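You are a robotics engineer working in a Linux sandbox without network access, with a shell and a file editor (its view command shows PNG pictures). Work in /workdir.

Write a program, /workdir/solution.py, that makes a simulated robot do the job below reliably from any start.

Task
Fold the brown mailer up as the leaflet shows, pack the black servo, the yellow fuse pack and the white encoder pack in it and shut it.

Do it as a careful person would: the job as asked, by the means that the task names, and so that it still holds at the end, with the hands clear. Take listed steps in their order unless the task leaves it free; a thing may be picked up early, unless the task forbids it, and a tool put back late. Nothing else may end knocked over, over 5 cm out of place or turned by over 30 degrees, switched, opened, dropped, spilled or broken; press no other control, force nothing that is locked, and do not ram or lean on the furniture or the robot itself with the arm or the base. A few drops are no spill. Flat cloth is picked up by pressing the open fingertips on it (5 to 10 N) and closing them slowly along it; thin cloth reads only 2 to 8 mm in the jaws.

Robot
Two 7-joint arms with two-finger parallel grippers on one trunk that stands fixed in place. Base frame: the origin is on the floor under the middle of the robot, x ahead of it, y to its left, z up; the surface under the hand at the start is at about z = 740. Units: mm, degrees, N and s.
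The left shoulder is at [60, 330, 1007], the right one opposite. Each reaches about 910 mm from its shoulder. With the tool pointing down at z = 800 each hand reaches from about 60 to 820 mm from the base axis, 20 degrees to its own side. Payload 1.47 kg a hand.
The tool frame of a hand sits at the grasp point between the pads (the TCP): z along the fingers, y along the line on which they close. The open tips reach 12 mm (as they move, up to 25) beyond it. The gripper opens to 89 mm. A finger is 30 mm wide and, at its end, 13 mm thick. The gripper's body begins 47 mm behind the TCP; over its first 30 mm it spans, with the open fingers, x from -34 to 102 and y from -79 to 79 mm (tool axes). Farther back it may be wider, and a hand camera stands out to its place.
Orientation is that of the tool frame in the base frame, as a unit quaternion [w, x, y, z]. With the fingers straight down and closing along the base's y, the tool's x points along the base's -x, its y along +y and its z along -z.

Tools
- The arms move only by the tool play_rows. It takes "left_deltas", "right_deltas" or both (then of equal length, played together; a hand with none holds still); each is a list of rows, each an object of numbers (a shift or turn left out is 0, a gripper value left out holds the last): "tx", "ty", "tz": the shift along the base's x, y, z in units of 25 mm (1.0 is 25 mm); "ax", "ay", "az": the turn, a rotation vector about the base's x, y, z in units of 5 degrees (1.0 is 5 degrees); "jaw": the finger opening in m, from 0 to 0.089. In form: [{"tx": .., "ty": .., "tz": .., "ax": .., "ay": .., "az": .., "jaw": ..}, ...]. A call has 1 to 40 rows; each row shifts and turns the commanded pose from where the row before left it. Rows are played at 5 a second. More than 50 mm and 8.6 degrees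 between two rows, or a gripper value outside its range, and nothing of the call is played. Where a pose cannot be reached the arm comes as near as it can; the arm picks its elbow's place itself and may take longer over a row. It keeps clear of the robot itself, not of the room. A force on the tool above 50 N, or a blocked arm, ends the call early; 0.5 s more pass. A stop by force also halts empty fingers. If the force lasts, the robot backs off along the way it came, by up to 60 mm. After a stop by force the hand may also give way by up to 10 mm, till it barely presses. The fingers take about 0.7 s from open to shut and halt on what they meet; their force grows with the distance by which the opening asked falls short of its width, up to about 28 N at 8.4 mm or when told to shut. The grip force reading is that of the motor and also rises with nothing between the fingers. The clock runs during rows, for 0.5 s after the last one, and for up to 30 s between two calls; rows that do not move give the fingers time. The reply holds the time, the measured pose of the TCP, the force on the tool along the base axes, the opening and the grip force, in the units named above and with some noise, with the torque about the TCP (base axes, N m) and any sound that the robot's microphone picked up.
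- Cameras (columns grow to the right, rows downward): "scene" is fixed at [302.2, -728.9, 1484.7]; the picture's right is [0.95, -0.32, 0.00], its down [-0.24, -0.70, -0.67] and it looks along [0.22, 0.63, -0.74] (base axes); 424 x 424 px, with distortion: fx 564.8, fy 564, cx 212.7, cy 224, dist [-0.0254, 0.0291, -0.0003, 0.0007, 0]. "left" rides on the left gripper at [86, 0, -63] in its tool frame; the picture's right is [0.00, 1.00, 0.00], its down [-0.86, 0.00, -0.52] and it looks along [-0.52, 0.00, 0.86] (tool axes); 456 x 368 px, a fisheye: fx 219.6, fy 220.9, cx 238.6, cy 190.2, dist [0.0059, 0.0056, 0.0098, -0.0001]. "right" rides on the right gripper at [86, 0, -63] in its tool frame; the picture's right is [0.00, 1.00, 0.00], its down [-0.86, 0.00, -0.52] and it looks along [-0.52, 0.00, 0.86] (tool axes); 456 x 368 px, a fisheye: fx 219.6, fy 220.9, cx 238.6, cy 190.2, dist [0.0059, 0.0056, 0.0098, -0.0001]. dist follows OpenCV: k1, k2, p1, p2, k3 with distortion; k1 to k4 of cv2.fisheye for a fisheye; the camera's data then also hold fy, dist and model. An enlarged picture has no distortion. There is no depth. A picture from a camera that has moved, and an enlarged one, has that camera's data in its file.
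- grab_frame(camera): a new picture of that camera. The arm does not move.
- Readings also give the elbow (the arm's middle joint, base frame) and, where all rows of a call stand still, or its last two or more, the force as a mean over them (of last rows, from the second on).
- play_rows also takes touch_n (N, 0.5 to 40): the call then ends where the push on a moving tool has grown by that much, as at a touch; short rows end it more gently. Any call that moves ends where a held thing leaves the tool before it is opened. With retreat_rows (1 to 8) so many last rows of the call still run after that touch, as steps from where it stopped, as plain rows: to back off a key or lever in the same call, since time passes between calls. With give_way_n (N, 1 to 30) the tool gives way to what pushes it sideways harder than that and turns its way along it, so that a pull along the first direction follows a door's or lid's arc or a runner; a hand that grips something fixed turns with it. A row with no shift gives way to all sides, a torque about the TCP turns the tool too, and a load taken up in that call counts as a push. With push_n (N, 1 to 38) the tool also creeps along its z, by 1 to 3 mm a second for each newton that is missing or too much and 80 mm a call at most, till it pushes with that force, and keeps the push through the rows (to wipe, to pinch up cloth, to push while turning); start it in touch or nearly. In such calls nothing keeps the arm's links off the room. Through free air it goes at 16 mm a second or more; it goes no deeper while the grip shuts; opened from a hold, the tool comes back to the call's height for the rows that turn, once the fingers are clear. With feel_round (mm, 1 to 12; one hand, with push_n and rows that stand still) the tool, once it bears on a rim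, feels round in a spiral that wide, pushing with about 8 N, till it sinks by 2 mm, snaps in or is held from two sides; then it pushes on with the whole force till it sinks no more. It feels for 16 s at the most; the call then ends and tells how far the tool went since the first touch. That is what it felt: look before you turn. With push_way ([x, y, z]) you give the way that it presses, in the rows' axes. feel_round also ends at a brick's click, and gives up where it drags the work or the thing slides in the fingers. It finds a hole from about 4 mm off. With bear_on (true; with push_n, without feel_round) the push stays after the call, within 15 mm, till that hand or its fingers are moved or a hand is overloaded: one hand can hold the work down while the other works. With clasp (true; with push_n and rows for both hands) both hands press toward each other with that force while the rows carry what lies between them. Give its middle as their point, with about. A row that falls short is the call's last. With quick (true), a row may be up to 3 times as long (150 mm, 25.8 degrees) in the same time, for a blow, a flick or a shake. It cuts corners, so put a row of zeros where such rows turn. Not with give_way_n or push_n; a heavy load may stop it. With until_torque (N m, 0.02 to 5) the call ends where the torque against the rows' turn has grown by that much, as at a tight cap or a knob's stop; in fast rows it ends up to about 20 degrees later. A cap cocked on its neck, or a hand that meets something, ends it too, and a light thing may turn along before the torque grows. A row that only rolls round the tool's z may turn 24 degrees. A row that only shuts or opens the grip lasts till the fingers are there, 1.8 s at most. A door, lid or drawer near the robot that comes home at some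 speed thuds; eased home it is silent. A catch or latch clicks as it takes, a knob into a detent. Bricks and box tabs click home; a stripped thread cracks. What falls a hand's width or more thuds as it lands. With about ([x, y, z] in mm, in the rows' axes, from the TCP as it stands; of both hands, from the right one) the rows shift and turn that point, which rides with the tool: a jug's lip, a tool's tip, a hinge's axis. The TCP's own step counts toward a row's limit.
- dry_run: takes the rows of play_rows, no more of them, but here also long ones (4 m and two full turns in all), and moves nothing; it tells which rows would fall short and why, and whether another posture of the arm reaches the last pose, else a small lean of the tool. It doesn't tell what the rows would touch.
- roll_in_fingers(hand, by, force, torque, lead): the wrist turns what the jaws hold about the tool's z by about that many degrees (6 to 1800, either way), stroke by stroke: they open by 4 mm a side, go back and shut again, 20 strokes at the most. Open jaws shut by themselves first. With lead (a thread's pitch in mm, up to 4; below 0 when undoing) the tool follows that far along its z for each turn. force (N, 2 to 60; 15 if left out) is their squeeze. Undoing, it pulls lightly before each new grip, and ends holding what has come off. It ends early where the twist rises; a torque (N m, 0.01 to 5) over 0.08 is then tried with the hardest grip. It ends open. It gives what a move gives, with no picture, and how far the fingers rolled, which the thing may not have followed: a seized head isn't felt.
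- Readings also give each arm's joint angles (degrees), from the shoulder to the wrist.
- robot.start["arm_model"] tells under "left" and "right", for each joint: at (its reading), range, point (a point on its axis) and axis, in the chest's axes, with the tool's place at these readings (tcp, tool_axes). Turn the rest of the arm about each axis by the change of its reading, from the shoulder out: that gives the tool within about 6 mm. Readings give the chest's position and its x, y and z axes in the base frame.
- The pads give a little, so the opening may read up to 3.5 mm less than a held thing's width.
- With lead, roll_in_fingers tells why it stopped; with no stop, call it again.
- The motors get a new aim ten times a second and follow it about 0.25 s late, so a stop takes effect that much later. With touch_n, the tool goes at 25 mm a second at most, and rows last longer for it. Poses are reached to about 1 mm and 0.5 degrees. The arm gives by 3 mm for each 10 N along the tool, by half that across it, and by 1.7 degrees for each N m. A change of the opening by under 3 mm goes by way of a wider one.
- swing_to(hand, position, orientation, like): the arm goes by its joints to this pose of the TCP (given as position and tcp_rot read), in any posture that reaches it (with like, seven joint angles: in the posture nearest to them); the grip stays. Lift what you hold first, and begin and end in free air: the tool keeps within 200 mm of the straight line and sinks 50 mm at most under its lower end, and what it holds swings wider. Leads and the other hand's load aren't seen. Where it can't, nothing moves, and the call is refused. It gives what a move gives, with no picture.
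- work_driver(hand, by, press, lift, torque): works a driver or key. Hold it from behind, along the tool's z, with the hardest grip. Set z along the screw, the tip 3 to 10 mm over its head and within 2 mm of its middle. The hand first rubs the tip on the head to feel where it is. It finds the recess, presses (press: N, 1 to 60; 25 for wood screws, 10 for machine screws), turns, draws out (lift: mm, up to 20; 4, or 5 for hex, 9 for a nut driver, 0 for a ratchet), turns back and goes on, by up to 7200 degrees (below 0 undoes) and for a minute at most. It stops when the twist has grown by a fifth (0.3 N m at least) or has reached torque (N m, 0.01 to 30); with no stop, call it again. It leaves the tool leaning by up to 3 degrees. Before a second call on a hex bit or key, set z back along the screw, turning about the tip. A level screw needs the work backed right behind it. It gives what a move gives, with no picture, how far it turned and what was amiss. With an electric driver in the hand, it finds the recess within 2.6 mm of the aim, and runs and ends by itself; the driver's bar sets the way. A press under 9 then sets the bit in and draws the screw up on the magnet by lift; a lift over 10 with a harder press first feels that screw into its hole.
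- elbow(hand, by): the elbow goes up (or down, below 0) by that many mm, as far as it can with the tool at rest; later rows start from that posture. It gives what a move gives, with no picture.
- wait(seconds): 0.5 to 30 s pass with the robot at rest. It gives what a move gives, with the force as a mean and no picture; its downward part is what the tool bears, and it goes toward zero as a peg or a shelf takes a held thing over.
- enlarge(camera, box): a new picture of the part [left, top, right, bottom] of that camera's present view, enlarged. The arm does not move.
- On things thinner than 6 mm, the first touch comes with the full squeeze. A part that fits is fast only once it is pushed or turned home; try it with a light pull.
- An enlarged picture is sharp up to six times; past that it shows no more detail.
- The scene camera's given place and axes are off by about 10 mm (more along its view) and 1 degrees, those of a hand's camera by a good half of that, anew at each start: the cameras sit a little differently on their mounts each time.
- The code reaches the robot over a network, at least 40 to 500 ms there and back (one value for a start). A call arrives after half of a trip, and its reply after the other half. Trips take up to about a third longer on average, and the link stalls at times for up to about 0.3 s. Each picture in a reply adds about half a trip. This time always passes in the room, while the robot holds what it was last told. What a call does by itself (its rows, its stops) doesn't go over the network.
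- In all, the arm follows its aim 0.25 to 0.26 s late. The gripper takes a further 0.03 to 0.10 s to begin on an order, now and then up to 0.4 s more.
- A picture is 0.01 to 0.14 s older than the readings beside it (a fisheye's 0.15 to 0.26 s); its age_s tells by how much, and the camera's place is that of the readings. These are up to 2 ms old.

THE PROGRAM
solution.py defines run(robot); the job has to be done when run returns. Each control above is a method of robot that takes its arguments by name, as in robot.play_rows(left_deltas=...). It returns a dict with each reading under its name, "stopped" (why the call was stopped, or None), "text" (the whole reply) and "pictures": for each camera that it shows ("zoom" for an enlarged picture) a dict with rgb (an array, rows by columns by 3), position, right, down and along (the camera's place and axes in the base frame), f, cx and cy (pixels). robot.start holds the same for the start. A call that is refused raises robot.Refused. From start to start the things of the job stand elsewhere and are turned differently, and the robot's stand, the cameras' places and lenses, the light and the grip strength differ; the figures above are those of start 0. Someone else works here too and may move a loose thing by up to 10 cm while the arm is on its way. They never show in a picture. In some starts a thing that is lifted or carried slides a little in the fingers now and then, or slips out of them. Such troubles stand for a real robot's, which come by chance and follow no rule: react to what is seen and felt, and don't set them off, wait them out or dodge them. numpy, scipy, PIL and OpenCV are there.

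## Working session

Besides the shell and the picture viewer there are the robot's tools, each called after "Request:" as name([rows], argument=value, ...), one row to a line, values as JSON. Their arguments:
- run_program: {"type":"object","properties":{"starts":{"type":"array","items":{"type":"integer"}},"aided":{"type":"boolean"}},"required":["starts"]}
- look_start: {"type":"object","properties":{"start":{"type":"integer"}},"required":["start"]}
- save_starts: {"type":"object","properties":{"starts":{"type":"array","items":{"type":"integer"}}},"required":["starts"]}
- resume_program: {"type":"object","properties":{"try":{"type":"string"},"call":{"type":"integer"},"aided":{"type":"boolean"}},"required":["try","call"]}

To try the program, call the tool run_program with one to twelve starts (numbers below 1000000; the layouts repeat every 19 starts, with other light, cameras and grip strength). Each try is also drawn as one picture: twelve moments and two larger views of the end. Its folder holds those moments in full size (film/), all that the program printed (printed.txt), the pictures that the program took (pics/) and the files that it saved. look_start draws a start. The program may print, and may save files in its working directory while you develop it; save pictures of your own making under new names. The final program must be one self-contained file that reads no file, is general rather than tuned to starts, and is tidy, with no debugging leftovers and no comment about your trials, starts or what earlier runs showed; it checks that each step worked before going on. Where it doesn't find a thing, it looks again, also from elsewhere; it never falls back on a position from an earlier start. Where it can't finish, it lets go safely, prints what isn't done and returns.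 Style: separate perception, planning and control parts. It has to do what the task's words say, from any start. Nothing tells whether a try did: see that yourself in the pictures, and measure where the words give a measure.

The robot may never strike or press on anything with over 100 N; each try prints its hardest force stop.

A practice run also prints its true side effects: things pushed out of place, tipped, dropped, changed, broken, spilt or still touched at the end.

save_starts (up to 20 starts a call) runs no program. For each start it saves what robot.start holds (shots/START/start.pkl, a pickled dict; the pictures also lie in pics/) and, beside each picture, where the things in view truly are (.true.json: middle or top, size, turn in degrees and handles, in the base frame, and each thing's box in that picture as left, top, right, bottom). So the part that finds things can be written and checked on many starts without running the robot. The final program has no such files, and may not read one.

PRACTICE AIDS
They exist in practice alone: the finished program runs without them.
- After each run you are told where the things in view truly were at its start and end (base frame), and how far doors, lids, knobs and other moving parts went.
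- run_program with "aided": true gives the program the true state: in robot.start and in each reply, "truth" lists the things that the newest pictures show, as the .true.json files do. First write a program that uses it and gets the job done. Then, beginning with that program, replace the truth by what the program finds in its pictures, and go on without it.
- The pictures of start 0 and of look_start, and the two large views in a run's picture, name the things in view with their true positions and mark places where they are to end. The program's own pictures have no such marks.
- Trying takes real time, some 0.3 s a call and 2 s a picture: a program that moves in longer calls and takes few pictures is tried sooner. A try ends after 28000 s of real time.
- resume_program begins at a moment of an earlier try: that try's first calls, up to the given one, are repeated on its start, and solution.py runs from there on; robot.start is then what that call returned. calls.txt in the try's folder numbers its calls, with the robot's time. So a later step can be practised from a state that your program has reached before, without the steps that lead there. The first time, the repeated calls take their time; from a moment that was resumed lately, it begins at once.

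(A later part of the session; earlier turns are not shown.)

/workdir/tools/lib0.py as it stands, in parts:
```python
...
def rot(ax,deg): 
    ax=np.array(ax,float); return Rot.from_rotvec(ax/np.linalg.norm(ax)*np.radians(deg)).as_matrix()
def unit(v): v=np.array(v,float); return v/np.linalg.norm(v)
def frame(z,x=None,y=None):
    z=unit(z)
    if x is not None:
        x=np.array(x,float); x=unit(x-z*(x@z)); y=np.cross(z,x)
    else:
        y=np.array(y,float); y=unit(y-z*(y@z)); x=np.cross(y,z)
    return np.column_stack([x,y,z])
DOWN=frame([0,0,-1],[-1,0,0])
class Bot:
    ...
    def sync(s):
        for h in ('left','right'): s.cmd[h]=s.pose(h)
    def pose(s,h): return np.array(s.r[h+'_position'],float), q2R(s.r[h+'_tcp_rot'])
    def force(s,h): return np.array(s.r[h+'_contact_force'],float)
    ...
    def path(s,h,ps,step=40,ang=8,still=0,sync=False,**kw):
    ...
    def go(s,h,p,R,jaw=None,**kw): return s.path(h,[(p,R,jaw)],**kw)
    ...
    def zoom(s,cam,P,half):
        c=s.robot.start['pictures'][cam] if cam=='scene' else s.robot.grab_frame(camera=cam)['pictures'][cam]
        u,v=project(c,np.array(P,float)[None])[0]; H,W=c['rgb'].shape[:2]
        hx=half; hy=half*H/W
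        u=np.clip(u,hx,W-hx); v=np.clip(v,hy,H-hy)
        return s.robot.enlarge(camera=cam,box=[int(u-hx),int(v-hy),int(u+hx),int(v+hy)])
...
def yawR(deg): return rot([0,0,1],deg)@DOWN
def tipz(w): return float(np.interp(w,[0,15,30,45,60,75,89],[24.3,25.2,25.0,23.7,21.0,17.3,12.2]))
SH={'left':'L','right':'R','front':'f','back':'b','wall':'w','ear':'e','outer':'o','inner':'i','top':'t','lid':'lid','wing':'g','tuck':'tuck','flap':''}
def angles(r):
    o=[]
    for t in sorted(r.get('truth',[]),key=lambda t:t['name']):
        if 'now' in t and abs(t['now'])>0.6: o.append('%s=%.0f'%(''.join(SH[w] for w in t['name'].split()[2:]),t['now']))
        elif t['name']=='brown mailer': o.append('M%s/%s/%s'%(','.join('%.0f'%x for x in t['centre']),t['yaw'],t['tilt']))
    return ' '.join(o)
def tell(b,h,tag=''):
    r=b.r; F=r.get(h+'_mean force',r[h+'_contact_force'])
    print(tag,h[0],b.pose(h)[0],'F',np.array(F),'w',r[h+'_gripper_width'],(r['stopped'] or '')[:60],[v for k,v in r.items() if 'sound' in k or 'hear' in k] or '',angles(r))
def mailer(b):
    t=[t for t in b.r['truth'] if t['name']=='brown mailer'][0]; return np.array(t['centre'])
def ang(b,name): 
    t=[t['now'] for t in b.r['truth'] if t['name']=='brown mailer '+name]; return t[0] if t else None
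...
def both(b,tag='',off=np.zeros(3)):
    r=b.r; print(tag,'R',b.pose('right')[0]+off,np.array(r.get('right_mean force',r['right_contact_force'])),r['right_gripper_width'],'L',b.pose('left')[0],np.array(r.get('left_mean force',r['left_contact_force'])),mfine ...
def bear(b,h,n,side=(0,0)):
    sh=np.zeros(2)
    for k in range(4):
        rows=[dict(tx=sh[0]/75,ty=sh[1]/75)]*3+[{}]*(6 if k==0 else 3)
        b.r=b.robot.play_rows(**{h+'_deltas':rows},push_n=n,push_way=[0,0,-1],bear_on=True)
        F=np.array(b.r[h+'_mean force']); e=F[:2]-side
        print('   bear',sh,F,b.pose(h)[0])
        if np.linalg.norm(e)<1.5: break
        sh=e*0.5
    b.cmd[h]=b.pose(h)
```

Request:
run_program(starts=[9], aided=true)

```text
start 9: the program ran to its end; ended at 102 s after 29 calls; force stops 0; side effects: mailer is still touched; picture: runs/022_start9/film.png
truly, at the start (base frame, mm): brown mailer middle [539.0, -54.0, 741.0], turned -90.0 degrees; black servo middle [510.0, 264.0, 750.0], turned 41.0 degrees; brown mailer inside top [543.0, -54.0, 743.0], turned -90.0 degrees; yellow fuse pack middle [620.0, 228.0, 748.0], turned 67.0 degrees; white encoder pack middle [613.0, -462.0, 749.0], turned -114.0 degrees; brown mailer left front ear middle [452.0, 56.0, 741.0], turned to -0.0 degrees (shut 90.0, open 0.0); brown mailer left inner wall middle [538.0, 135.0, 741.0], turned to 0.0 degrees (shut 90.0, open 0.0); brown mailer left wall top middle [538.0, 101.0, 741.0], turned to 0.0 degrees (shut 90.0, open 0.0); brown mailer left outer wall middle [538.0, 66.0, 741.0], turned to -0.0 degrees (shut 90.0, open 0.0); brown mailer right front ear middle [453.0, -164.0, 741.0], turned to -0.0 degrees (shut 90.0, open 0.0); brown mailer right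 outer wall middle [539.0, -174.0, 741.0], turned to -0.0 degrees (shut 90.0, open 0.0); brown mailer right wall top middle [539.0, -209.0, 741.0], turned to 0.0 degrees (shut 90.0, open 0.0); brown mailer front wall middle [451.0, -54.0, 741.0], turned to 0.0 degrees (shut 90.0, open 0.0); brown mailer right inner wall middle [540.0, -243.0, 741.0], turned to 0.0 degrees (shut 90.0, open 0.0); brown mailer left back ear middle [625.0, 57.0, 741.0], turned to 0.0 degrees (shut 90.0, open 0.0); brown mailer right back ear middle [626.0, -163.0, 741.0], turned to 0.0 degrees (shut 90.0, open 0.0)
truly, at the end (base frame, mm): brown mailer middle [499.0, -59.0, 741.0], turned -89.0 degrees; black servo middle [510.0, 264.0, 750.0], turned 41.0 degrees; brown mailer inside top [503.0, -59.0, 743.0], turned -89.0 degrees; yellow fuse pack middle [620.0, 228.0, 748.0], turned 67.0 degrees; white encoder pack middle [613.0, -462.0, 749.0], turned -114.0 degrees; brown mailer front wall middle [441.0, -60.0, 773.0], turned to 85.8 degrees (shut 90.0, open 0.0); brown mailer back wall middle [587.0, -57.0, 742.0], turned to 0.1 degrees (shut 90.0, open 0.0); brown mailer left outer wall middle [497.0, 61.0, 742.0], turned to 0.0 degrees (shut 90.0, open 0.0); brown mailer left back ear middle [584.0, 53.0, 742.0], turned to 0.0 degrees (shut 90.0, open 0.0); brown mailer right front ear middle [428.0, -166.0, 771.0], turned to -35.4 degrees (shut 90.0, open 0.0); brown mailer left wall top middle [496.0, 96.0, 742.0], turned to -0.0 degrees (shut 90.0, open 0.0); brown mailer left front ear middle [424.0, 45.0, 770.0], turned to -35.4 degrees (shut 90.0, open 0.0); brown mailer left inner wall middle [495.0, 130.0, 742.0], turned to -0.0 degrees (shut 90.0, open 0.0); brown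 mailer lid middle [674.0, -55.0, 742.0], turned to -0.1 degrees (shut 90.0, open 0.0); brown mailer right outer wall middle [502.0, -179.0, 742.0], turned to 0.0 degrees (shut 90.0, open 0.0); brown mailer left lid wing middle [672.0, 45.0, 742.0], turned to 0.0 degrees (shut 90.0, open 0.0)
truly, parts that move: brown mailer left front ear turns from 90 (shut) to 0 (open) degrees: -0 at the start, -74.4 to -0 on the way, -35.4 at the end; brown mailer left inner wall turns from 90 (shut) to 0 (open) degrees: 0 at the start, 0 to 0 on the way, -0 at the end; brown mailer left wall top turns from 90 (shut) to 0 (open) degrees: 0 at the start, 0 to 0 on the way, -0 at the end; brown mailer left outer wall turns from 90 (shut) to 0 (open) degrees: -0 at the start, -0 to -0 on the way, 0 at the end; brown mailer right front ear turns from 90 (shut) to 0 (open) degrees: -0 at the start, -74.4 to -0 on the way, -35.4 at the end; brown mailer right outer wall turns from 90 (shut) to 0 (open) degrees: -0 at the start, -0 to 0.2 on the way, 0 at the end; brown mailer right wall top turns from 90 (shut) to 0 (open) degrees: 0 at the start, 0 to 0 on the way, -0 at the end; brown mailer front wall turns from 90 (shut) to 0 (open) degrees: 0 at the start, 0 to 160.2 on the way, 85.8 at the end
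touch l [565.8 -54.3 767.3] F [ 0.1 -0.7  0.2] w 0.0 stopped in row 8 (left hand): the force on the tool changed   M539,-54,741/-90.0/0
drag l [489.7 -54.7 767. ] F [3.6 0.1 8.5] w 0.0   M495,-58,741/-90.0/0
touch l [524.8 -11.3 768.1] F [0.1 0.2 0.8] w 0.0 stopped in row 4 (left hand): the force on the tool changed   M495,-58,741/-90.0/0
   bear [0. 0.] [-6.2  3.8 21. ] [526.8 -12.3 765.9]
   bear [-3.1  1.9] [-1.8  0.6 23.6] [526.6 -12.2 765.8]
   bear [-0.9  0.3] [-2.2  1.3 25. ] [526.6 -12.2 765.8]
   bear [-1.1  0.6] [ 0.6 -0.6 24.3] [526.5 -12.2 765.8]
under R [354.8 -88.  737.9] [-3.1 -0.4 -0.1] 0.0 L [526.5 -12.2 765.8] [ 1.   0.2 24. ] [-41.7  -5.3] M497,-59,741/-90.0/0
70 R [396.5 -90.8 801.3] [-3.4  0.9 -0.4] 0.0 L [527.8 -11.9 765.9] [ 1.9 -0.8 24.3] [-36.7  -5.4] M499,-59,741/-89.0/0 fw=66
rel r [364.8 -88.4 768.3] F [-0.3  0.1 -0.3] w 0.0   M499,-59,741/-89.0/0 fw=32
90 R [414.4 -92.4 807. ] [-3.3  0.8  0.8] 0.0 L [527.8 -11.9 765.9] [ 1.8 -0.9 24.2] [-34.5  -5.4] M499,-59,741/-89.0/0 fw=87
rel r [368.3 -89.2 775.5] F [-0.4 -0.1 -0. ] w 0.0   M499,-59,741/-89.0/0 fw=44
110 R [433.4 -93.6 806. ] [-2.7  0.2  1.9] 0.0 L [527.8 -11.9 765.9] [ 2.2 -0.8 24.3] [-32.7  -5.4] M499,-59,741/-89.0/0 fw=107
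rel r [372.6 -89.  782.3] F [ 0.6 -0.5 -0.2] w 0.0   M499,-59,741/-89.0/0 fw=55
130 R [449.4 -94.  799.9] [-2.9  0.8  2.1] 0.0 L [527.8 -11.9 765.9] [ 2.  -0.6 24.4] [-31.   -5.4] M499,-59,741/-89.0/0 fw=127
rel r [377.2 -90.1 787.4] F [ 0.1 -0.1  0. ] w 0.0   M499,-59,741/-89.0/0 fw=66
150 R [460.  -93.6 791. ] [-7.  -0.2  9.9] 0.0 L [527.7 -11.9 765.9] [ 2.3 -1.1 24.2] [-29.7  -5.3] M499,-59,741/-89.0/0 fw=143 Lfe=-17 Rfe=-17
rel r [383.4 -89.4 792.9] F [-0.2  0.2  0.1] w 0.0   M499,-59,741/-89.0/0 fw=76 Lfe=-4 Rfe=-4
170 R [469.5 -93.8 780.4] [-12.4  -2.5  20.6] 0.0 L [528.  -11.6 765.9] [ 2.6 -0.7 24.4] [-29.2  -5.1] M499,-59,741/-89.0/0 fw=160 Lfe=-74 Rfe=-74
rel r [389.1 -89.6 797.9] F [ 0.1 -0.3 -0.1] w 0.0   M499,-59,741/-89.0/0 fw=86 Lfe=-35 Rfe=-35
30s r [389.2 -89.5 797.9] F [-0.  0.  0.] w 0.0   M499,-59,741/-89.0/0 fw=86 Lfe=-35 Rfe=-35
```

```bash
cd /workdir; cat > tools/lib1.py <<'E'
X,Y,Z=np.eye(3)
HG={'fw':(None,(-56,0),Y),'bw':(None,(56,0),-Y),'lid':('bw',(119,0),-Y),'tuck':('lid',(229,0),-Y)}
for S,s in (('L',1),('R',-1)):
    HG.update({S+'fe':('fw',(0,85*s),X*s),S+'be':('bw',(0,85*s),X*s),S+'ow':(None,(0,88*s),X*s),S+'wt':(S+'ow',(0,151.5*s),X*s),S+'iw':(S+'wt',(0,158.5*s),X*s),S+'lidg':('lid',(0,77*s),X*s)})
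def fk(name,A):
    if name is None: return np.eye(3),np.zeros(3)
    par,p,ax=HG[name]; R,t=fk(par,A); p=np.array([p[0],p[1],1.4]); Q=rot(ax,A.get(name,0))
    return R@Q,R@(p-Q@p)+t
def support(R,n,w=0):
    """offset from TCP of the fingertip's foremost point along n (blended)"""
    l=R.T@n
    return R@np.array([15*np.clip(l[0]/0.1,-1,1),(6.5+w/2)*np.clip(l[1]/0.1,-1,1),tipz(w)])
class Box:
    def __init__(s,b): s.b=b; s.A={}; s.update()
    def update(s):
        for t in s.b.r.get('truth',[]):
            if t['name']=='brown mailer': s.o=np.array([t['centre'][0],t['centre'][1],740.]); s.R=rot(Z,t['yaw']+90)
            elif 'now' in t: s.A[''.join(SH[w] for w in t['name'].split()[2:])]=t['now']
        return s
    def P(s,p): return s.o+s.R@np.array(p,float)
    def on(s,name,p,**A):
        R,t=fk(name,{**s.A,**A}); return s.P(R@np.array(p,float)+t),s.R@R
    def hand(s,z,x): return s.R@frame(z,x)
def lean(du,dv):
    """tool z for a hand whose wrist leans du, dv degrees toward +u, +v"""
    return unit([-np.tan(np.radians(du)),-np.tan(np.radians(dv)),-1])
def camdir(deg): return np.array([np.cos(np.radians(deg)),np.sin(np.radians(deg)),0])
def turn_to(b,h,p,R,jaw=None):
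    """go to pose, yawing the allowed way round"""
    def yaw(R):
        x=Rot.align_vectors([-Z],[R[:,2]])[0].as_matrix()@R[:,0]; a=np.degrees(np.arctan2(-x[1],-x[0]))
        return (a+35)%360-35 if h=='left' else -((-a+35)%360-35)
    p0,R0=b.cmd[h]; a0,a1=yaw(R0),yaw(R)
    if abs(a1-a0)>120:
        b.path(h,[(p0+(p-p0)*f,yawR(a0+(a1-a0)*f),jaw) for f in (0.33,0.67)]+[(p,R,jaw)],ang=8.4)
    else: b.go(h,p,R,jaw)
def press(b,h,P,R,n=22,w=0):
    off=support(R,-Z,w)
    turn_to(b,h,P+[0,0,90]-off,R,w)
    b.go(h,P+[0,0,8]-off,R)
    b.go(h,P-[0,0,8]-off,R,step=3,touch_n=3)
    bear(b,h,n)
def up(b,h,d=80,jaw=None):
    b.sync(); p,R=b.pose(h); b.go(h,p+[0,0,d],R,jaw)
def shot(b,P=None,half=60):
    b.zoom('scene',P if P is not None else mailer(b)+[0,0,40],half)
E
sed -i "s/        print('   bear',sh,F,b.pose(h)\[0\])/        pass/" tools/lib0.py
cat > tmp/e.py <<'E'
def run(robot):
    b=Bot(robot); B=Box(b)
    b.go('right',[400,-250,900],DOWN,0)
    turn_to(b,'left',np.array([550,0,900]),yawR(180),50)
    robot.grab_frame(camera='left')
    P=B.P([0,0,3+25])
    b.go('left',P+[0,0,12],yawR(180))
    b.go('left',P-[0,0,10],yawR(180),step=3,touch_n=3)
    b.r=robot.play_rows(left_deltas=[{}]*5+[dict(tx=-90/25/6,ty=30/25/6)]*6+[{}]*2,push_n=8,push_way=[0,0,-1]); b.sync(); tell(b,'left','drag')
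    up(b,'left',30,0); B.update()
    press(b,'left',B.P([35,35,3]),B.hand(lean(0,30),X))
    B.update()
    def Rf(a): return B.hand(lean(np.interp(a,[0,90,180],[-30,-25,-5]),np.interp(a,[30,90],[0,-15])),-X)
    def tip(a):
        R=Rf(a); p,Q=B.on('fw',[-119 if a<60 else -105,-30,0],fw=a)
        return p+(R[:,2]*14 if a<60 else 0)-R@np.array([-15,0,24.3])
    b.go('right',tip(0)+[-25,0,40],Rf(0))
    b.go('right',tip(0)+[-25,0,0],Rf(0))
    b.go('right',tip(0)+[-3,0,-3],Rf(0)); both(b,'under')
    for A,T in ((138,0),(138,0),(138,30),(100,0)):
        a0=ang(b,'front wall')
        b.path('right',[(tip(a),Rf(a)) for a in np.linspace(a0,A,16)],step=12,still=4); both(b,A)
        if T: b.r=robot.wait(seconds=T)
        b.path('right',[(tip(a),Rf(a)) for a in np.linspace(A,55,8)],step=15,still=2); tell(b,'right','rel')
    # reverse: pinch and open
    up(b,'right',80); B.update()
    def grip(a,d=45):
        p,Q=B.on('fw',[-56-d,-45,1.4],fw=a); R=frame(Q@unit([1,0.3,0]),-Y); return p,R
    a0=ang(b,'front wall'); p,R=grip(a0,55)
    turn_to(b,'right',p-R[:,2]*60,R,30); b.go('right',p,R); b.go('right',p,R,0,still=5); both(b,'pinched')
    for A in (50,30):
        b.path('right',[grip(a,55) for a in np.linspace(a0,A,8)],still=4); both(b,A); print(b.r['right_wrist_torque'])
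        b.path('right',[grip(a,55) for a in np.linspace(A,a0,8)],still=2)
        b.go('right',p,R,60,still=5); both(b,'open'); b.go('right',p,R,0,still=5)
    b.go('right',p,R,40,still=5); b.go('right',p-R[:,2]*70,R)
    # back chain
    up(b,'left',100); B.update()
    press(b,'left',B.P([20,0,3]),B.hand(lean(-10,30),X))
    B.update()
    R=B.hand(lean(0,0),X); off=R@np.array([-15,0,24.3])
    turn_to(b,'right',B.P([150,-200,120]),R,0)
    t=B.P([290,-30,0])
    b.go('right',t+[0,0,40]-off,R); b.go('right',t+[0,0,5]-off,R); b.go('right',t-[0,0,5]-off,R,step=2,touch_n=1.5); both(b,'table',off)
    t=b.pose('right')[0]+off; z0=t[2]; t[2]-=0.3; t[0]=B.P([283.5,-30,0])[0]
    b.go('right',t-off,R,step=1.5,still=3); both(b,'in',off)
    for a in (1,2,4,8,12,18,25):
        p,Q=B.on('bw',[283.5-a*0.1,-30,0],bw=a); p[2]+=z0-740
        b.go('right',p-off,R,step=4,still=3); both(b,a,off)
    shot(b,half=100)
E
cat > tools/mk.sh <<'E'
cd /workdir; cat tools/lib0.py tools/lib1.py tmp/e.py > solution.py; python3 -c "import ast;ast.parse(open('solution.py').read())"
E
sh tools/mk.sh
```

```text
(no output)
```

Request:
run_program(starts=[9], aided=true)

```text
start 9: the program ran to its end; ended at 153 s after 60 calls; force stops 1, the hardest at 50 N; side effects: mailer is still touched; picture: runs/023_start9/film.png
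truly, at the start (base frame, mm): brown mailer middle [539.0, -54.0, 741.0], turned -90.0 degrees; black servo middle [510.0, 264.0, 750.0], turned 41.0 degrees; brown mailer inside top [543.0, -54.0, 743.0], turned -90.0 degrees; yellow fuse pack middle [620.0, 228.0, 748.0], turned 67.0 degrees; white encoder pack middle [613.0, -462.0, 749.0], turned -114.0 degrees; brown mailer left front ear middle [452.0, 56.0, 741.0], turned to -0.0 degrees (shut 90.0, open 0.0); brown mailer left inner wall middle [538.0, 135.0, 741.0], turned to 0.0 degrees (shut 90.0, open 0.0); brown mailer left wall top middle [538.0, 101.0, 741.0], turned to 0.0 degrees (shut 90.0, open 0.0); brown mailer left outer wall middle [538.0, 66.0, 741.0], turned to -0.0 degrees (shut 90.0, open 0.0); brown mailer right front ear middle [453.0, -164.0, 741.0], turned to -0.0 degrees (shut 90.0, open 0.0); brown mailer right outer wall middle [539.0, -174.0, 741.0], turned to -0.0 degrees (shut 90.0, open 0.0); brown mailer right wall top middle [539.0, -209.0, 741.0], turned to 0.0 degrees (shut 90.0, open 0.0); brown mailer front wall middle [451.0, -54.0, 741.0], turned to 0.0 degrees (shut 90.0, open 0.0); brown mailer right inner wall middle [540.0, -243.0, 741.0], turned to 0.0 degrees (shut 90.0, open 0.0); brown mailer left back ear middle [625.0, 57.0, 741.0], turned to 0.0 degrees (shut 90.0, open 0.0); brown mailer right back ear middle [626.0, -163.0, 741.0], turned to 0.0 degrees (shut 90.0, open 0.0)
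truly, at the end (base frame, mm): brown mailer middle [486.0, -46.0, 741.0], turned -91.0 degrees; black servo middle [510.0, 264.0, 750.0], turned 41.0 degrees; brown mailer inside top [490.0, -46.0, 743.0], turned -91.0 degrees; yellow fuse pack middle [620.0, 228.0, 748.0], turned 67.0 degrees; white encoder pack middle [613.0, -462.0, 749.0], turned -114.0 degrees; brown mailer back wall middle [574.0, -47.0, 741.0], turned to 0.0 degrees (shut 90.0, open 0.0); brown mailer front wall middle [419.0, -45.0, 771.0], turned to 69.5 degrees (shut 90.0, open 0.0); brown mailer tuck flap middle [743.0, -49.0, 742.0], turned to 0.0 degrees (shut 90.0, open 0.0); brown mailer left back ear middle [574.0, 63.0, 742.0], turned to 0.1 degrees (shut 90.0, open 0.0); brown mailer left outer wall middle [487.0, 74.0, 742.0], turned to 0.0 degrees (shut 90.0, open 0.0); brown mailer right lid wing middle [660.0, -148.0, 742.0], turned to 0.0 degrees (shut 90.0, open 0.0); brown mailer right back ear middle [572.0, -157.0, 742.0], turned to 0.0 degrees (shut 90.0, open 0.0); brown mailer right outer wall middle [485.0, -166.0, 742.0], turned to 0.0 degrees (shut 90.0, open 0.0); brown mailer lid middle [661.0, -48.0, 741.0], turned to -0.0 degrees (shut 90.0, open 0.0); brown mailer left front ear middle [420.0, 65.0, 770.0], turned to -1.1 degrees (shut 90.0, open 0.0); brown mailer right front ear middle [417.0, -155.0, 770.0], turned to -1.1 degrees (shut 90.0, open 0.0)
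truly, parts that move: brown mailer left front ear turns from 90 (shut) to 0 (open) degrees: -0 at the start, -3.2 to 0.4 on the way, -1.1 at the end; brown mailer left inner wall turns from 90 (shut) to 0 (open) degrees: 0 at the start, 0 to 0 on the way, -0 at the end; brown mailer left wall top turns from 90 (shut) to 0 (open) degrees: 0 at the start, 0 to 0 on the way, -0 at the end; brown mailer left outer wall turns from 90 (shut) to 0 (open) degrees: -0 at the start, -0 to 0.1 on the way, 0 at the end; brown mailer right front ear turns from 90 (shut) to 0 (open) degrees: -0 at the start, -3.2 to -0 on the way, -1.1 at the end; brown mailer right outer wall turns from 90 (shut) to 0 (open) degrees: -0 at the start, -0 to -0 on the way, 0 at the end; brown mailer right wall top turns from 90 (shut) to 0 (open) degrees: 0 at the start, 0 to 0 on the way, -0 at the end; brown mailer front wall turns from 90 (shut) to 0 (open) degrees: 0 at the start, 0 to 136.2 on the way, 69.5 at the end
right off 48 ['right hand out of reach, approached as far as the arm can: row 2 (row 2: the arm is stretched; short by 3.0 mm and 0.0 degrees)', "right joints allow a turn about the tool's z of: [160.0, -200.0]"]
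1 R [ 736.8 -116.   787.1] [-0.2 -0.5  0.7] 0.0 L [517.8 -39.9 766.5] [-1.1  0.7 22. ] [-48.1   7.9] M486,-46,741/-91.0/0 fw=70 Lfe=-1 Rfe=-1
!! right off 48 ['right hand out of reach, approached as far as the arm can: row 1 (row 1: the arm is stretched; short by 4.0 mm and 0.0 degrees)', "right joints allow a turn about the tool's z of: [150.0, -200.0]"]
2 R [ 736.3 -115.7  787.3] [ 0.9 -0.2  0.1] 0.0 L [517.8 -39.9 766.4] [-1.6  1.3 23.5] [-48.1   7.9] M486,-46,741/-91.0/0 fw=70 Lfe=-1 Rfe=-1
!! right off 49 ['right hand out of reach, approached as far as the arm can: row 1 (row 1: the arm is stretched; short by 4.0 mm and 0.0 degrees)', "right joints allow a turn about the tool's z of: [150.0, -200.0]"]
4 R [ 736.8 -115.   787.7] [-0.2  0.4  0.2] 0.0 L [517.9 -39.9 766.5] [-1.6  1.  22.9] [-48.1   7.9] M486,-46,741/-91.0/0 fw=70 Lfe=-1 Rfe=-1
!! right off 54 ['right hand out of reach, approached as far as the arm can: row 1 (row 1: the arm is stretched; short by 3.0 mm and 0.0 degrees)', "right joints allow a turn about the tool's z of: [150.0, -200.0]"]
8 R [ 736.7 -114.9  788.4] [0.7 0.  0.6] 0.0 L [517.8 -39.9 766.4] [-2.1  1.  24.1] [-48.1   7.9] M486,-46,741/-91.0/0 fw=70 Lfe=-1 Rfe=-1
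!! right off 61 ['right hand out of reach, approached as far as the arm can: row 2 (row 2: the arm is stretched; short by 6.0 mm and 0.0 degrees)', "right joints allow a turn about the tool's z of: [160.0, -200.0]"]
12 R [ 736.  -114.3  790.3] [0.6 0.4 0.3] 0.0 L [517.9 -39.9 766.4] [-2.5  0.1 23.4] [-48.1   7.9] M486,-46,741/-91.0/0 fw=70 Lfe=-1 Rfe=-1
!! right off 74 ['right hand out of reach, approached as far as the arm can: row 2 (row 2: the arm is stretched; short by 4.0 mm and 0.0 degrees)', "right joints allow a turn about the tool's z of: [150.0, -200.0]"]
18 R [ 735.5 -113.1  793.1] [ 0.5  0.7 -0.1] 0.0 L [517.9 -39.9 766.4] [-2.3  1.4 22.6] [-48.1   7.9] M486,-46,741/-91.0/0 fw=70 Lfe=-1 Rfe=-1
!! right off 86 ['right hand out of reach, approached as far as the arm can: row 3 (row 3: the arm is stretched; short by 4.0 mm and 0.0 degrees)', "right joints allow a turn about the tool's z of: [150.0, -200.0]"]
25 R [ 734.9 -110.3  801.7] [ 0.3 -1.   0. ] 0.0 L [517.9 -39.9 766.5] [-1.8  0.8 22.3] [-48.1   7.9] M486,-46,741/-91.0/0 fw=70 Lfe=-1 Rfe=-1
```

```bash
cd /workdir; head -32 runs/023_start9/printed.txt | cut -c1-330; head -70 runs/023_start9/calls.txt | cut -c1-140 | sed -n '1,6p;38,48p'
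```

```text
drag l [451.7 -25.7 765.2] F [ 2.9 -0.8  7.8] w 50.4   M480,-43,741/-91.0/0
under R [343.1 -73.8 737.7] [0.5 0.5 0.8] 0.0 L [515.9  -1.7 766. ] [-1.3  0.6 22.3] [-54.    8.1] M484,-46,741/-91.0/0
138 R [440.8 -80.3 796.3] [-4.3 -0.3  2.6] 0.0 L [516.3  -1.9 766. ] [-0.1 -0.7 21.8] [-43.9   7.5] M484,-46,741/-91.0/0 fw=136 Lfe=-2 Rfe=-2
rel r [371.3 -74.5 794.7] F [ 0.1  0.1 -0.3] w 0.0   M484,-46,741/-91.0/0 fw=72 Lfe=-1 Rfe=-1
138 R [440.5 -80.4 795.8] [-4.3  0.2  2.6] 0.0 L [516.3  -1.9 766. ] [ 0.2 -0.4 21.8] [-43.9   7.5] M484,-46,741/-91.0/0 fw=136 Lfe=-3 Rfe=-3
rel r [371.6 -75.  795.4] F [ 0.1 -0.3  0.1] w 0.0   M484,-46,741/-91.0/0 fw=76 Lfe=-1 Rfe=-1
138 R [440.8 -80.7 795.8] [-3.4 -1.2  3.6] 0.0 L [516.3  -1.9 766. ] [ 0.5 -0.4 21.4] [-43.6   7.5] M485,-46,741/-91.0/0 fw=136 Lfe=-3 Rfe=-3
rel r [371.9 -75.  795.1] F [ 0.  -0.2  0.1] w 0.0   M485,-46,741/-91.0/0 fw=81 Lfe=-1 Rfe=-1
100 R [410.9 -79.4 805.9] [-1.1 -0.3 -0.3] 0.0 L [516.5  -1.7 766. ] [ 0.5 -0.4 21.9] [-46.7   7.9] M485,-46,741/-91.0/0 fw=99 Lfe=-1 Rfe=-1
rel r [371.5 -75.3 795.1] F [0.3 0.3 0.1] w 0.0   M485,-46,741/-91.0/0 fw=81 Lfe=-1 Rfe=-1
pinched R [420.5 -89.1 794.9] [-2.2 -0.9  0.3] 3.0 L [516.9  -1.6 766. ] [ 0.7 -0.3 21.6] [-48.2   7.5] M485,-46,741/-90.0/0 fw=81 Lfe=-1 Rfe=-1
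50 R [393.7 -88.9 783.2] [-1.2 -3.1  0.1] 3.0 L [517.   -1.4 766. ] [ 0.7 -0.2 21.7] [-51.1   7.7] M485,-46,741/-90.0/0 fw=50 Lfe=-1 Rfe=-1
[0.32, 0.13, 0.09]
open R [419.8 -88.7 795.2] [ 0.1 -0.1 -0.1] 59.1 L [516.9  -1.3 766. ] [ 0.5  0.1 21.8] [-48.3   7.8] M485,-46,741/-90.0/0 fw=81 Lfe=-1 Rfe=-1
30 R [381.6 -89.1 768.9] [-1.4 -1.8  2.9] 2.7 L [517.2  -1.2 766. ] [ 1.   0.3 21.6] [-52.    8.1] M486,-46,741/-90.0/0 fw=30 Lfe=-1 Rfe=-1
[0.23, -0.08, 0.33]
open R [420.  -88.1 796. ] [ 0.1  0.2 -0.2] 59.5 L [517.   -0.8 766. ] [ 0.3  0.6 22. ] [-49.2   8.8] M485,-45,741/-91.0/0 fw=70 Lfe=-1 Rfe=-1
!! left off 17 ["left joints allow a turn about the tool's z of: [240.0, -190.0]"]
!! right off 58 ['right hand out of reach, approached as far as the arm can: row 5 (row 5: the arm is stretched; short by 20.0 mm and 0.0 degrees)', "right joints allow a turn about the tool's z of: [150.0, -200.0]"]
!! right off 74 ['right hand out of reach, approached as far as the arm can: row 1 (row 1: the arm is stretched; short by 36.0 mm and 0.0 degrees)', "right joints allow a turn about the tool's z of: [150.0, -200.0]"]
!! right off 75 ["right joints allow a turn about the tool's z of: [150.0, -200.0]"]
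table R [ 735.3 -118.3  786.6] [-0.7 -0.4  0.1] 0.0 L [517.8 -39.9 766.4] [-2.   1.2 23.6] [-48.1   7.9] M486,-46,741/-91.0/0 fw=70 Lfe=-1 Rfe=-1
!! right off 32 ['right hand out of reach, approached as far as the arm can: row 3 (row 3: the arm is stretched; short by 3.0 mm and 0.0 degrees)', "right joints allow a turn about the tool's z of: [160.0, -200.0]"]
in R [ 737.3 -118.2  787.7] [ 0.7  0.5 -0.7] 0.0 L [517.8 -39.9 766.4] [-2.   1.3 22.9] [-48.1   7.9] M486,-46,741/-91.0/0 fw=70 Lfe=-1 Rfe=-1
!! right off 48 ['right hand out of reach, approached as far as the arm can: row 2 (row 2: the arm is stretched; short by 3.0 mm and 0.0 degrees)', "right joints allow a turn about the tool's z of: [160.0, -200.0]"]
1 R [ 736.8 -116.   787.1] [-0.2 -0.5  0.7] 0.0 L [517.8 -39.9 766.5] [-1.1  0.7 22. ] [-48.1   7.9] M486,-46,741/-91.0/0 fw=70 Lfe=-1 Rfe=-1
!! right off 48 ['right hand out of reach, approached as far as the arm can: row 1 (row 1: the arm is stretched; short by 4.0 mm and 0.0 degrees)', "right joints allow a turn about the tool's z of: [150.0, -200.0]"]
2 R [ 736.3 -115.7  787.3] [ 0.9 -0.2  0.1] 0.0 L [517.8 -39.9 766.4] [-1.6  1.3 23.5] [-48.1   7.9] M486,-46,741/-91.0/0 fw=70 Lfe=-1 Rfe=-1
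!! right off 49 ['right hand out of reach, approached as far as the arm can: row 1 (row 1: the arm is stretched; short by 4.0 mm and 0.0 degrees)', "right joints allow a turn about the tool's z of: [150.0, -200.0]"]
4 R [ 736.8 -115.   787.7] [-0.2  0.4  0.2] 0.0 L [517.9 -39.9 766.5] [-1.6  1.  22.9] [-48.1   7.9] M486,-46,741/-91.0/0 fw=70 Lfe=-1 Rfe=-1
!! right off 54 ['right hand out of reach, approached as far as the arm can: row 1 (row 1: the arm is stretched; short by 3.0 mm and 0.0 degrees)', "right joints allow a turn about the tool's z of: [150.0, -200.0]"]
8 R [ 736.7 -114.9  788.4] [0.7 0.  0.6] 0.0 L [517.8 -39.9 766.4] [-2.1  1.  24.1] [-48.1   7.9] M486,-46,741/-91.0/0 fw=70 Lfe=-1 Rfe=-1
1 1.4 s play_rows
2 6.8 s play_rows
3 6.9 s grab_frame
4 8.4 s play_rows
5 10.4 s play_rows
6 13.6 s play_rows
38 124.4 s play_rows
39 125.6 s play_rows
40 127.0 s play_rows
41 128.0 s play_rows
42 129.1 s play_rows
43 130.8 s play_rows
44 133.2 s play_rows
45 135.0 s play_rows
46 136.8 s play_rows
47 139.9 s play_rows
48 141.9 s play_rows
```

```bash
cd /workdir; cat > tmp/e.py <<'E'
def lift(b,B,h,edge,d,L,kind,N,A,nrows=8):
    """edge: point in box frame, d inward dir (box frame), L lever"""
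    d=np.array(d,float); side=np.cross(Z,d)
    if kind=='flat': R=B.hand(-Z,side if h=='left' else (side if abs(d[0])>0.5 else -X)); w=0
    if kind=='side': R=B.hand(-Z,-d); w=0
    if kind=='rub':  R=B.hand(unit(-Z+0.05*d),side if abs(d[0])>0.5 else -X); w=80
    dw=B.R@d
    off=R@np.array([0,0,tipz(w)])+(-40*dw+40*0.05*-Z if kind=='rub' else (6.5 if kind=='flat' else 15)*dw)
    t=B.P(np.array(edge)-4*d)
    turn_to(b,h,t+[0,0,40]-off,R,w); b.go(h,t+[0,0,4]-off,R); b.go(h,t-[0,0,6]-off,R,step=2,touch_n=1.5)
    b.r=b.robot.wait(seconds=0.5); p0=b.pose(h)[0]; F0=np.array(b.r[h+'_mean force'])
    b.r=b.robot.play_rows(**{h+'_deltas':[{}]*10},push_n=N,push_way=list(dw)); p1=b.pose(h)[0]; F1=np.array(b.r.get(h+'_mean force',b.force(h)))
    pts=[L*(1-np.cos(a))*dw+L*np.sin(a)*Z for a in np.radians(np.linspace(0,A,nrows+1))]
    rows=[dict(zip(('tx','ty','tz'),(q-p)/25)) for p,q in zip(pts,pts[1:])]
    b.r=b.robot.play_rows(**{h+'_deltas':rows+[{}]*2},push_n=N,push_way=list(dw)); b.sync()
    print(kind,N,'z0 %.1f'%((p0+off)[2]),F0,'adv',p1-p0,F1,'->',b.pose(h)[0]-p1-pts[-1],b.force(h),angles(b.r))
    p,R=b.pose(h)
    b.path(h,[(p-pts[-1]*0.8,R),(p-pts[-1]*0.8-dw*15+[0,0,30],R)],step=15,still=2); B.update()
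def run(robot):
    b=Bot(robot); B=Box(b)
    b.go('right',[400,-200,900],DOWN,0)
    robot.grab_frame(camera='right')
    press(b,'left',B.P([85,-10,3]),B.hand(lean(0,15),X)); B.update()
    for kind,N in (('side',3),('side',5),('flat',3),('flat',5),('rub',3),('rub',5)):
        lift(b,B,'right',[-119,-35,0],X,175,kind,N,7,5)
    for kind,N in (('rub',4),('flat',4),('side',4)):
        lift(b,B,'right',[-119,-35,0],X,175,kind,N,30,12); print(angles(b.r))
        if ang(b,'back wall')>5: break
E
sh tools/mk.sh
```

```text
(no output)
```

Request:
run_program(starts=[9], aided=true)

```text
start 9: the program ran to its end; ended at 123 s after 71 calls; force stops 0; side effects: mailer back is still touched; picture: runs/024_start9/film.png
truly, at the start (base frame, mm): brown mailer middle [539.0, -54.0, 741.0], turned -90.0 degrees; black servo middle [510.0, 264.0, 750.0], turned 41.0 degrees; brown mailer inside top [543.0, -54.0, 743.0], turned -90.0 degrees; yellow fuse pack middle [620.0, 228.0, 748.0], turned 67.0 degrees; white encoder pack middle [613.0, -462.0, 749.0], turned -114.0 degrees; brown mailer left front ear middle [452.0, 56.0, 741.0], turned to -0.0 degrees (shut 90.0, open 0.0); brown mailer left inner wall middle [538.0, 135.0, 741.0], turned to 0.0 degrees (shut 90.0, open 0.0); brown mailer left wall top middle [538.0, 101.0, 741.0], turned to 0.0 degrees (shut 90.0, open 0.0); brown mailer left outer wall middle [538.0, 66.0, 741.0], turned to -0.0 degrees (shut 90.0, open 0.0); brown mailer right front ear middle [453.0, -164.0, 741.0], turned to -0.0 degrees (shut 90.0, open 0.0); brown mailer right outer wall middle [539.0, -174.0, 741.0], turned to -0.0 degrees (shut 90.0, open 0.0); brown mailer right wall top middle [539.0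, -209.0, 741.0], turned to 0.0 degrees (shut 90.0, open 0.0); brown mailer front wall middle [451.0, -54.0, 741.0], turned to 0.0 degrees (shut 90.0, open 0.0); brown mailer right inner wall middle [540.0, -243.0, 741.0], turned to 0.0 degrees (shut 90.0, open 0.0); brown mailer left back ear middle [625.0, 57.0, 741.0], turned to 0.0 degrees (shut 90.0, open 0.0); brown mailer right back ear middle [626.0, -163.0, 741.0], turned to 0.0 degrees (shut 90.0, open 0.0)
truly, at the end (base frame, mm): brown mailer middle [542.0, -56.0, 742.0], turned -90.0 degrees; black servo middle [510.0, 264.0, 750.0], turned 41.0 degrees; brown mailer inside top [546.0, -56.0, 743.0], turned -90.0 degrees; yellow fuse pack middle [620.0, 228.0, 748.0], turned 67.0 degrees; white encoder pack middle [613.0, -462.0, 749.0], turned -114.0 degrees; brown mailer back wall middle [631.0, -55.0, 741.0], turned to 0.2 degrees (shut 90.0, open 0.0); brown mailer front wall middle [455.0, -56.0, 742.0], turned to 0.5 degrees (shut 90.0, open 0.0); brown mailer lid middle [717.0, -55.0, 741.0], turned to 0.0 degrees (shut 90.0, open 0.0); brown mailer right back ear middle [630.0, -165.0, 742.0], turned to 0.1 degrees (shut 90.0, open 0.0); brown mailer right front ear middle [456.0, -166.0, 742.0], turned to 0.0 degrees (shut 90.0, open 0.0); brown mailer left back ear middle [628.0, 54.0, 742.0], turned to 0.1 degrees (shut 90.0, open 0.0); brown mailer right lid wing middle [718.0, -155.0, 742.0], turned to 0.1 degrees (shut 90.0, open 0.0); brown mailer right outer wall middle [543.0, -176.0, 742.0], turned to 0.3 degrees (shut 90.0, open 0.0); brown mailer left lid wing middle [717.0, 45.0, 742.0], turned to 0.1 degrees (shut 90.0, open 0.0); brown mailer left outer wall middle [542.0, 64.0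, 742.0], turned to 0.3 degrees (shut 90.0, open 0.0); brown mailer left front ear middle [455.0, 54.0, 742.0], turned to -0.0 degrees (shut 90.0, open 0.0)
truly, parts that move: brown mailer left front ear turns from 90 (shut) to 0 (open) degrees: -0 at the start, -0 to -0 on the way, -0 at the end; brown mailer left inner wall turns from 90 (shut) to 0 (open) degrees: 0 at the start, 0 to 0 on the way, 0 at the end; brown mailer left wall top turns from 90 (shut) to 0 (open) degrees: 0 at the start, 0 to 0 on the way, 0 at the end; brown mailer left outer wall turns from 90 (shut) to 0 (open) degrees: -0 at the start, -0 to 0.7 on the way, 0.3 at the end; brown mailer right front ear turns from 90 (shut) to 0 (open) degrees: -0 at the start, -0 to -0 on the way, 0 at the end; brown mailer right outer wall turns from 90 (shut) to 0 (open) degrees: -0 at the start, -0 to 0.8 on the way, 0.3 at the end; brown mailer right wall top turns from 90 (shut) to 0 (open) degrees: 0 at the start, 0 to 0 on the way, -0 at the end; brown mailer front wall turns from 90 (shut) to 0 (open) degrees: 0 at the start, -0.1 to 2.4 on the way, 0.5 at the end
side 3 z0 740.3 [-0.1  0.1  0.2] adv [ 4.8  0.3 -0.2] [-1.9 -0.3  1.1] -> [1.3 0.8 0.5] [0.7 0.6 0.1] M542,-56,742/-90.0/0 fw=1
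side 5 z0 740.4 [-0.   0.1  0. ] adv [ 4.3  0.1 -0.2] [-4.2 -0.   1.2] -> [ 0.1 -0.6 -0.9] [-4.6 -0.4 -0.6] M543,-56,748/-90.0/6 bw=6 fw=2 Low=1 Row=1
flat 3 z0 742.9 [ 0.1 -0.1  0.4] adv [10.5  0.   0.4] [-0.3 -0.1  0.6] -> [ 9.3  0.1 -0.4] [ 1.1  0.7 -0.2] M542,-56,742/-90.0/0 Low=1 Row=1
flat 5 z0 740.7 [0.2 0.1 0.2] adv [6.6 1.1 1.6] [-2.6 -0.1  4.4] -> [13.1 -0.9 -1.3] [-0.3  0.2  0.2] M542,-56,742/-90.0/0 Low=1 Row=1
rub 3 z0 740.5 [ 0.2 -0.4  0.2] adv [ 4.4 -0.2 -0.3] [-1.8  0.3  0.4] -> [ 0.2 -0.1 -0.3] [-2.  -0.4  0.6] M543,-56,747/-90.0/6 bw=6 fw=2 Row=1
rub 5 z0 740.6 [0.1 0.  0.5] adv [ 4.3  0.5 -0.8] [-3.9  0.1  1.2] -> [-0.2 -0.1 -0. ] [-4.1 -0.2 -0.7] M543,-56,748/-90.0/7 bw=7 fw=2 Row=1
rub 4 z0 741.0 [-0.1  0.1  0.2] adv [ 1.6 -0.1 -0.9] [-3.7  0.   1.5] -> [11.  -0.1  0.5] [-0.1  0.8 -0.4] M542,-56,742/-90.0/0
M542,-56,742/-90.0/0
flat 4 z0 740.2 [-1.1 -0.2  1.6] adv [ 3.2 -0.4  2. ] [-3.1 -0.7  5.1] -> [21.8  0.2 -2.1] [-0.4  0.8  0. ] M542,-56,742/-90.0/0
M542,-56,742/-90.0/0
side 4 z0 740.4 [ 0. -0. -0.] adv [ 5.1  0.9 -0.3] [-2.9 -0.4  1.3] -> [13.5 -0.4 -0.1] [ 0.  -0.3  0.4] M542,-56,742/-90.0/0
M542,-56,742/-90.0/0
```

```bash
cd /workdir; cat >> tools/lib1.py <<'E'
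def seq(b,h,f,angs,step=15,ang=8,still=0,**kw):
    pts=[]
    for a0,a1 in zip(angs,angs[1:]):
        n=max(2,int(abs(a1-a0)/8)+1); pts+=[f(a) for a in np.linspace(a0,a1,n)[1:]]
    b.path(h,pts,step=step,ang=ang,still=still,**kw)
def tt(b,h,tag):
    r=b.r; print(tag,h[0],b.pose(h)[0],np.array(r.get(h+'_mean force',r[h+'_contact_force'])),'w%.0f'%r[h+'_gripper_width'],(r['stopped'] or '')[:70],angles(r))
def press(b,h,P,R,n=22,w=0,hi=90):
    off=support(R,-Z,w)
    turn_to(b,h,P+[0,0,hi]-off,R,w)
    b.go(h,P+[0,0,8]-off,R)
    b.go(h,P-[0,0,8]-off,R,step=3,touch_n=3)
    bear(b,h,n)
def drag(b,B,h,goal):
    for k in range(3):
        B.update(); d=np.array([goal[0],goal[1],740])-B.o
        if np.linalg.norm(d)<4: break
        R=B.hand(-Z,X); P=B.P([0,0,3+tipz(50)])
        turn_to(b,h,P+[0,0,30],R,50); b.go(h,P+[0,0,6],R); b.go(h,P-[0,0,10],R,step=3,touch_n=3)
        n=int(np.linalg.norm(d)/6)+2; yaw=np.degrees(np.arctan2(B.R[1,0],B.R[0,0]))
        b.r=b.robot.play_rows(**{h+'_deltas':[{}]*6+[dict(tx=d[0]/25/n,ty=d[1]/25/n,az=-yaw/5/n)]*n+[{}]*2},push_n=14,push_way=[0,0,-1]); b.sync(); tt(b,h,'drag')
        up(b,h,30)
    B.update()
E
cat > tmp/s1.py <<'E'
def stage1(b,B):
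    b.go('right',[400,-250,900],DOWN,0)
    turn_to(b,'left',np.array([550,0,900]),yawR(180),50)
    b.robot.grab_frame(camera='left')
    drag(b,B,'left',(465,-20))
    # pre-fold the back hinge: right holds the back wall, left lifts the front edge
    up(b,'left',80,40)
    turn_to(b,'left',B.P([-160,60,120]),DOWN,40)
    press(b,'right',B.P([98,-15,3]),B.hand(lean(5,-15),X)); B.update(); b.robot.grab_frame(camera='right')
    def f(a):
        R=B.hand(lean(-35,10),-X); r=175
        p=B.P([56-r*np.cos(np.radians(a)),25,r*np.sin(np.radians(a))])
        return p+R[:,2]*16-R@np.array([-15,0,tipz(40)]),R
    p,R=f(0); b.go('left',p+[-25,0,40],R); b.go('left',p+[-25,0,-3],R); b.go('left',p+[-3,0,-3],R)
    seq(b,'left',f,[0,72],step=20,still=3); tt(b,'left','pre')
    seq(b,'left',f,[72,35,72,25],step=30,still=3); tt(b,'left','pre')
    p,R=f(25); b.go('left',p+[-30,0,0],R)
    up(b,'right',30); b.go('right',B.P([98,-200,150]),b.pose('right')[1],still=3); tt(b,'right','free'); B.update()
    shot(b,half=110)
E
cat > tmp/e.py <<'E'
def run(robot):
    b=Bot(robot); B=Box(b)
    stage1(b,B)
E
cat > tools/mk.sh <<'E'
cd /workdir; cat tools/lib0.py tools/lib1.py tmp/s?.py tmp/e.py > solution.py; python3 -c "import ast;ast.parse(open('solution.py').read())"
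E
sed -i "s/odd=\[l for l in s.r\['text'\].split('\\\\n') if not l.startswith(('left_','right_'/odd=[l for l in s.r['text'].split('\\\\n') if 'joints allow' not in l and not l.startswith(('left_','right_'/" tools/lib0.py; sh tools/mk.sh
```

```text
(no output)
```

Request:
run_program(starts=[9], aided=true)

```text
start 9: the program ran to its end; ended at 66 s after 35 calls; force stops 0; side effects: none; picture: runs/025_start9/film.png
truly, at the start (base frame, mm): brown mailer middle [539.0, -54.0, 741.0], turned -90.0 degrees; black servo middle [510.0, 264.0, 750.0], turned 41.0 degrees; brown mailer inside top [543.0, -54.0, 743.0], turned -90.0 degrees; yellow fuse pack middle [620.0, 228.0, 748.0], turned 67.0 degrees; white encoder pack middle [613.0, -462.0, 749.0], turned -114.0 degrees; brown mailer left front ear middle [452.0, 56.0, 741.0], turned to -0.0 degrees (shut 90.0, open 0.0); brown mailer left inner wall middle [538.0, 135.0, 741.0], turned to 0.0 degrees (shut 90.0, open 0.0); brown mailer left wall top middle [538.0, 101.0, 741.0], turned to 0.0 degrees (shut 90.0, open 0.0); brown mailer left outer wall middle [538.0, 66.0, 741.0], turned to -0.0 degrees (shut 90.0, open 0.0); brown mailer right front ear middle [453.0, -164.0, 741.0], turned to -0.0 degrees (shut 90.0, open 0.0); brown mailer right outer wall middle [539.0, -174.0, 741.0], turned to -0.0 degrees (shut 90.0, open 0.0); brown mailer right wall top middle [539.0, -209.0, 741.0], turned to 0.0 degrees (shut 90.0, open 0.0); brown mailer front wall middle [451.0, -54.0, 741.0], turned to 0.0 degrees (shut 90.0, open 0.0); brown mailer right inner wall middle [540.0, -243.0, 741.0], turned to 0.0 degrees (shut 90.0, open 0.0); brown mailer left back ear middle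 [625.0, 57.0, 741.0], turned to 0.0 degrees (shut 90.0, open 0.0); brown mailer right back ear middle [626.0, -163.0, 741.0], turned to 0.0 degrees (shut 90.0, open 0.0)
truly, at the end (base frame, mm): brown mailer middle [480.0, -27.0, 769.0], turned -91.0 degrees; black servo middle [510.0, 264.0, 750.0], turned 41.0 degrees; brown mailer inside top [484.0, -27.0, 769.0], turned -91.0 degrees; yellow fuse pack middle [620.0, 228.0, 748.0], turned 67.0 degrees; white encoder pack middle [613.0, -462.0, 749.0], turned -114.0 degrees; brown mailer front wall middle [404.0, -26.0, 813.0], turned to 1.3 degrees (shut 90.0, open 0.0); brown mailer left front ear middle [406.0, 84.0, 812.0], turned to 0.0 degrees (shut 90.0, open 0.0); brown mailer right inner wall middle [479.0, -216.0, 771.0], turned to -0.0 degrees (shut 90.0, open 0.0); brown mailer right wall top middle [479.0, -182.0, 771.0], turned to -0.0 degrees (shut 90.0, open 0.0); brown mailer right front ear middle [403.0, -136.0, 812.0], turned to 0.0 degrees (shut 90.0, open 0.0); brown mailer right outer wall middle [479.0, -147.0, 770.0], turned to 1.1 degrees (shut 90.0, open 0.0); brown mailer right back ear middle [558.0, -138.0, 742.0], turned to 0.1 degrees (shut 90.0, open 0.0); brown mailer left outer wall middle [481.0, 93.0, 770.0], turned to 1.2 degrees (shut 90.0, open 0.0); brown mailer right lid wing middle [646.0, -129.0, 742.0], turned to 0.3 degrees (shut 90.0, open 0.0); brown mailer left wall top middle [482.0, 128.0, 771.0], turned to -0.0 degrees (shut 90.0, open 0.0); brown mailer left inner wall middle [483.0, 162.0, 771.0], turned to 0.0 degrees (shut 90.0, open 0.0)
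truly, parts that move: brown mailer left front ear turns from 90 (shut) to 0 (open) degrees: -0 at the start, -0 to -0 on the way, 0 at the end; brown mailer left inner wall turns from 90 (shut) to 0 (open) degrees: 0 at the start, 0 to 0 on the way, 0 at the end; brown mailer left wall top turns from 90 (shut) to 0 (open) degrees: 0 at the start, 0 to 0 on the way, -0 at the end; brown mailer left outer wall turns from 90 (shut) to 0 (open) degrees: -0 at the start, -0 to 1.3 on the way, 1.2 at the end; brown mailer right front ear turns from 90 (shut) to 0 (open) degrees: -0 at the start, -0 to -0 on the way, 0 at the end; brown mailer right outer wall turns from 90 (shut) to 0 (open) degrees: -0 at the start, -0 to 1.6 on the way, 1.1 at the end; brown mailer right wall top turns from 90 (shut) to 0 (open) degrees: 0 at the start, 0 to 0 on the way, -0 at the end; brown mailer front wall turns from 90 (shut) to 0 (open) degrees: 0 at the start, 0 to 5.1 on the way, 1.3 at the end
drag l [472.2 -23.  764. ] [ 4.2 -1.  16.1] w49  M478,-33,741/-91.0/0
!! left off 0 ['stopped in row 1 (left hand): the held thing left the tool; the commanded pose is now the measured one']
drag l [470.5 -23.3 765. ] [ 4.4 -2.5 14.4] w51  M471,-29,741/-91.0/0
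!! left off 0 ['stopped in row 1 (left hand): the held thing left the tool; the commanded pose is now the measured one']
drag l [469.3 -24.3 765. ] [ 2.1 -2.4 13.2] w51  M470,-28,741/-91.0/0
!! left off 0 ['stopped in row 1 (left hand): the held thing left the tool; the commanded pose is now the measured one']
pre l [456.7  -0.  902.2] [-1.3 -0.8 -0.3] w40  M512,-27,795/-91.0/72 bw=72 fw=5 Low=1 Row=2
pre l [352.    1.9 810. ] [ 0. -0. -0.] w40  M481,-26,770/-91.0/30 bw=30 fw=1 Low=1 Row=2
!! right off 17 []
free r [ 567.5 -229.   890.7] [ 0.1 -0.1  0.1] w0  M480,-27,769/-91.0/29 fw=1 Low=1 Row=1
```

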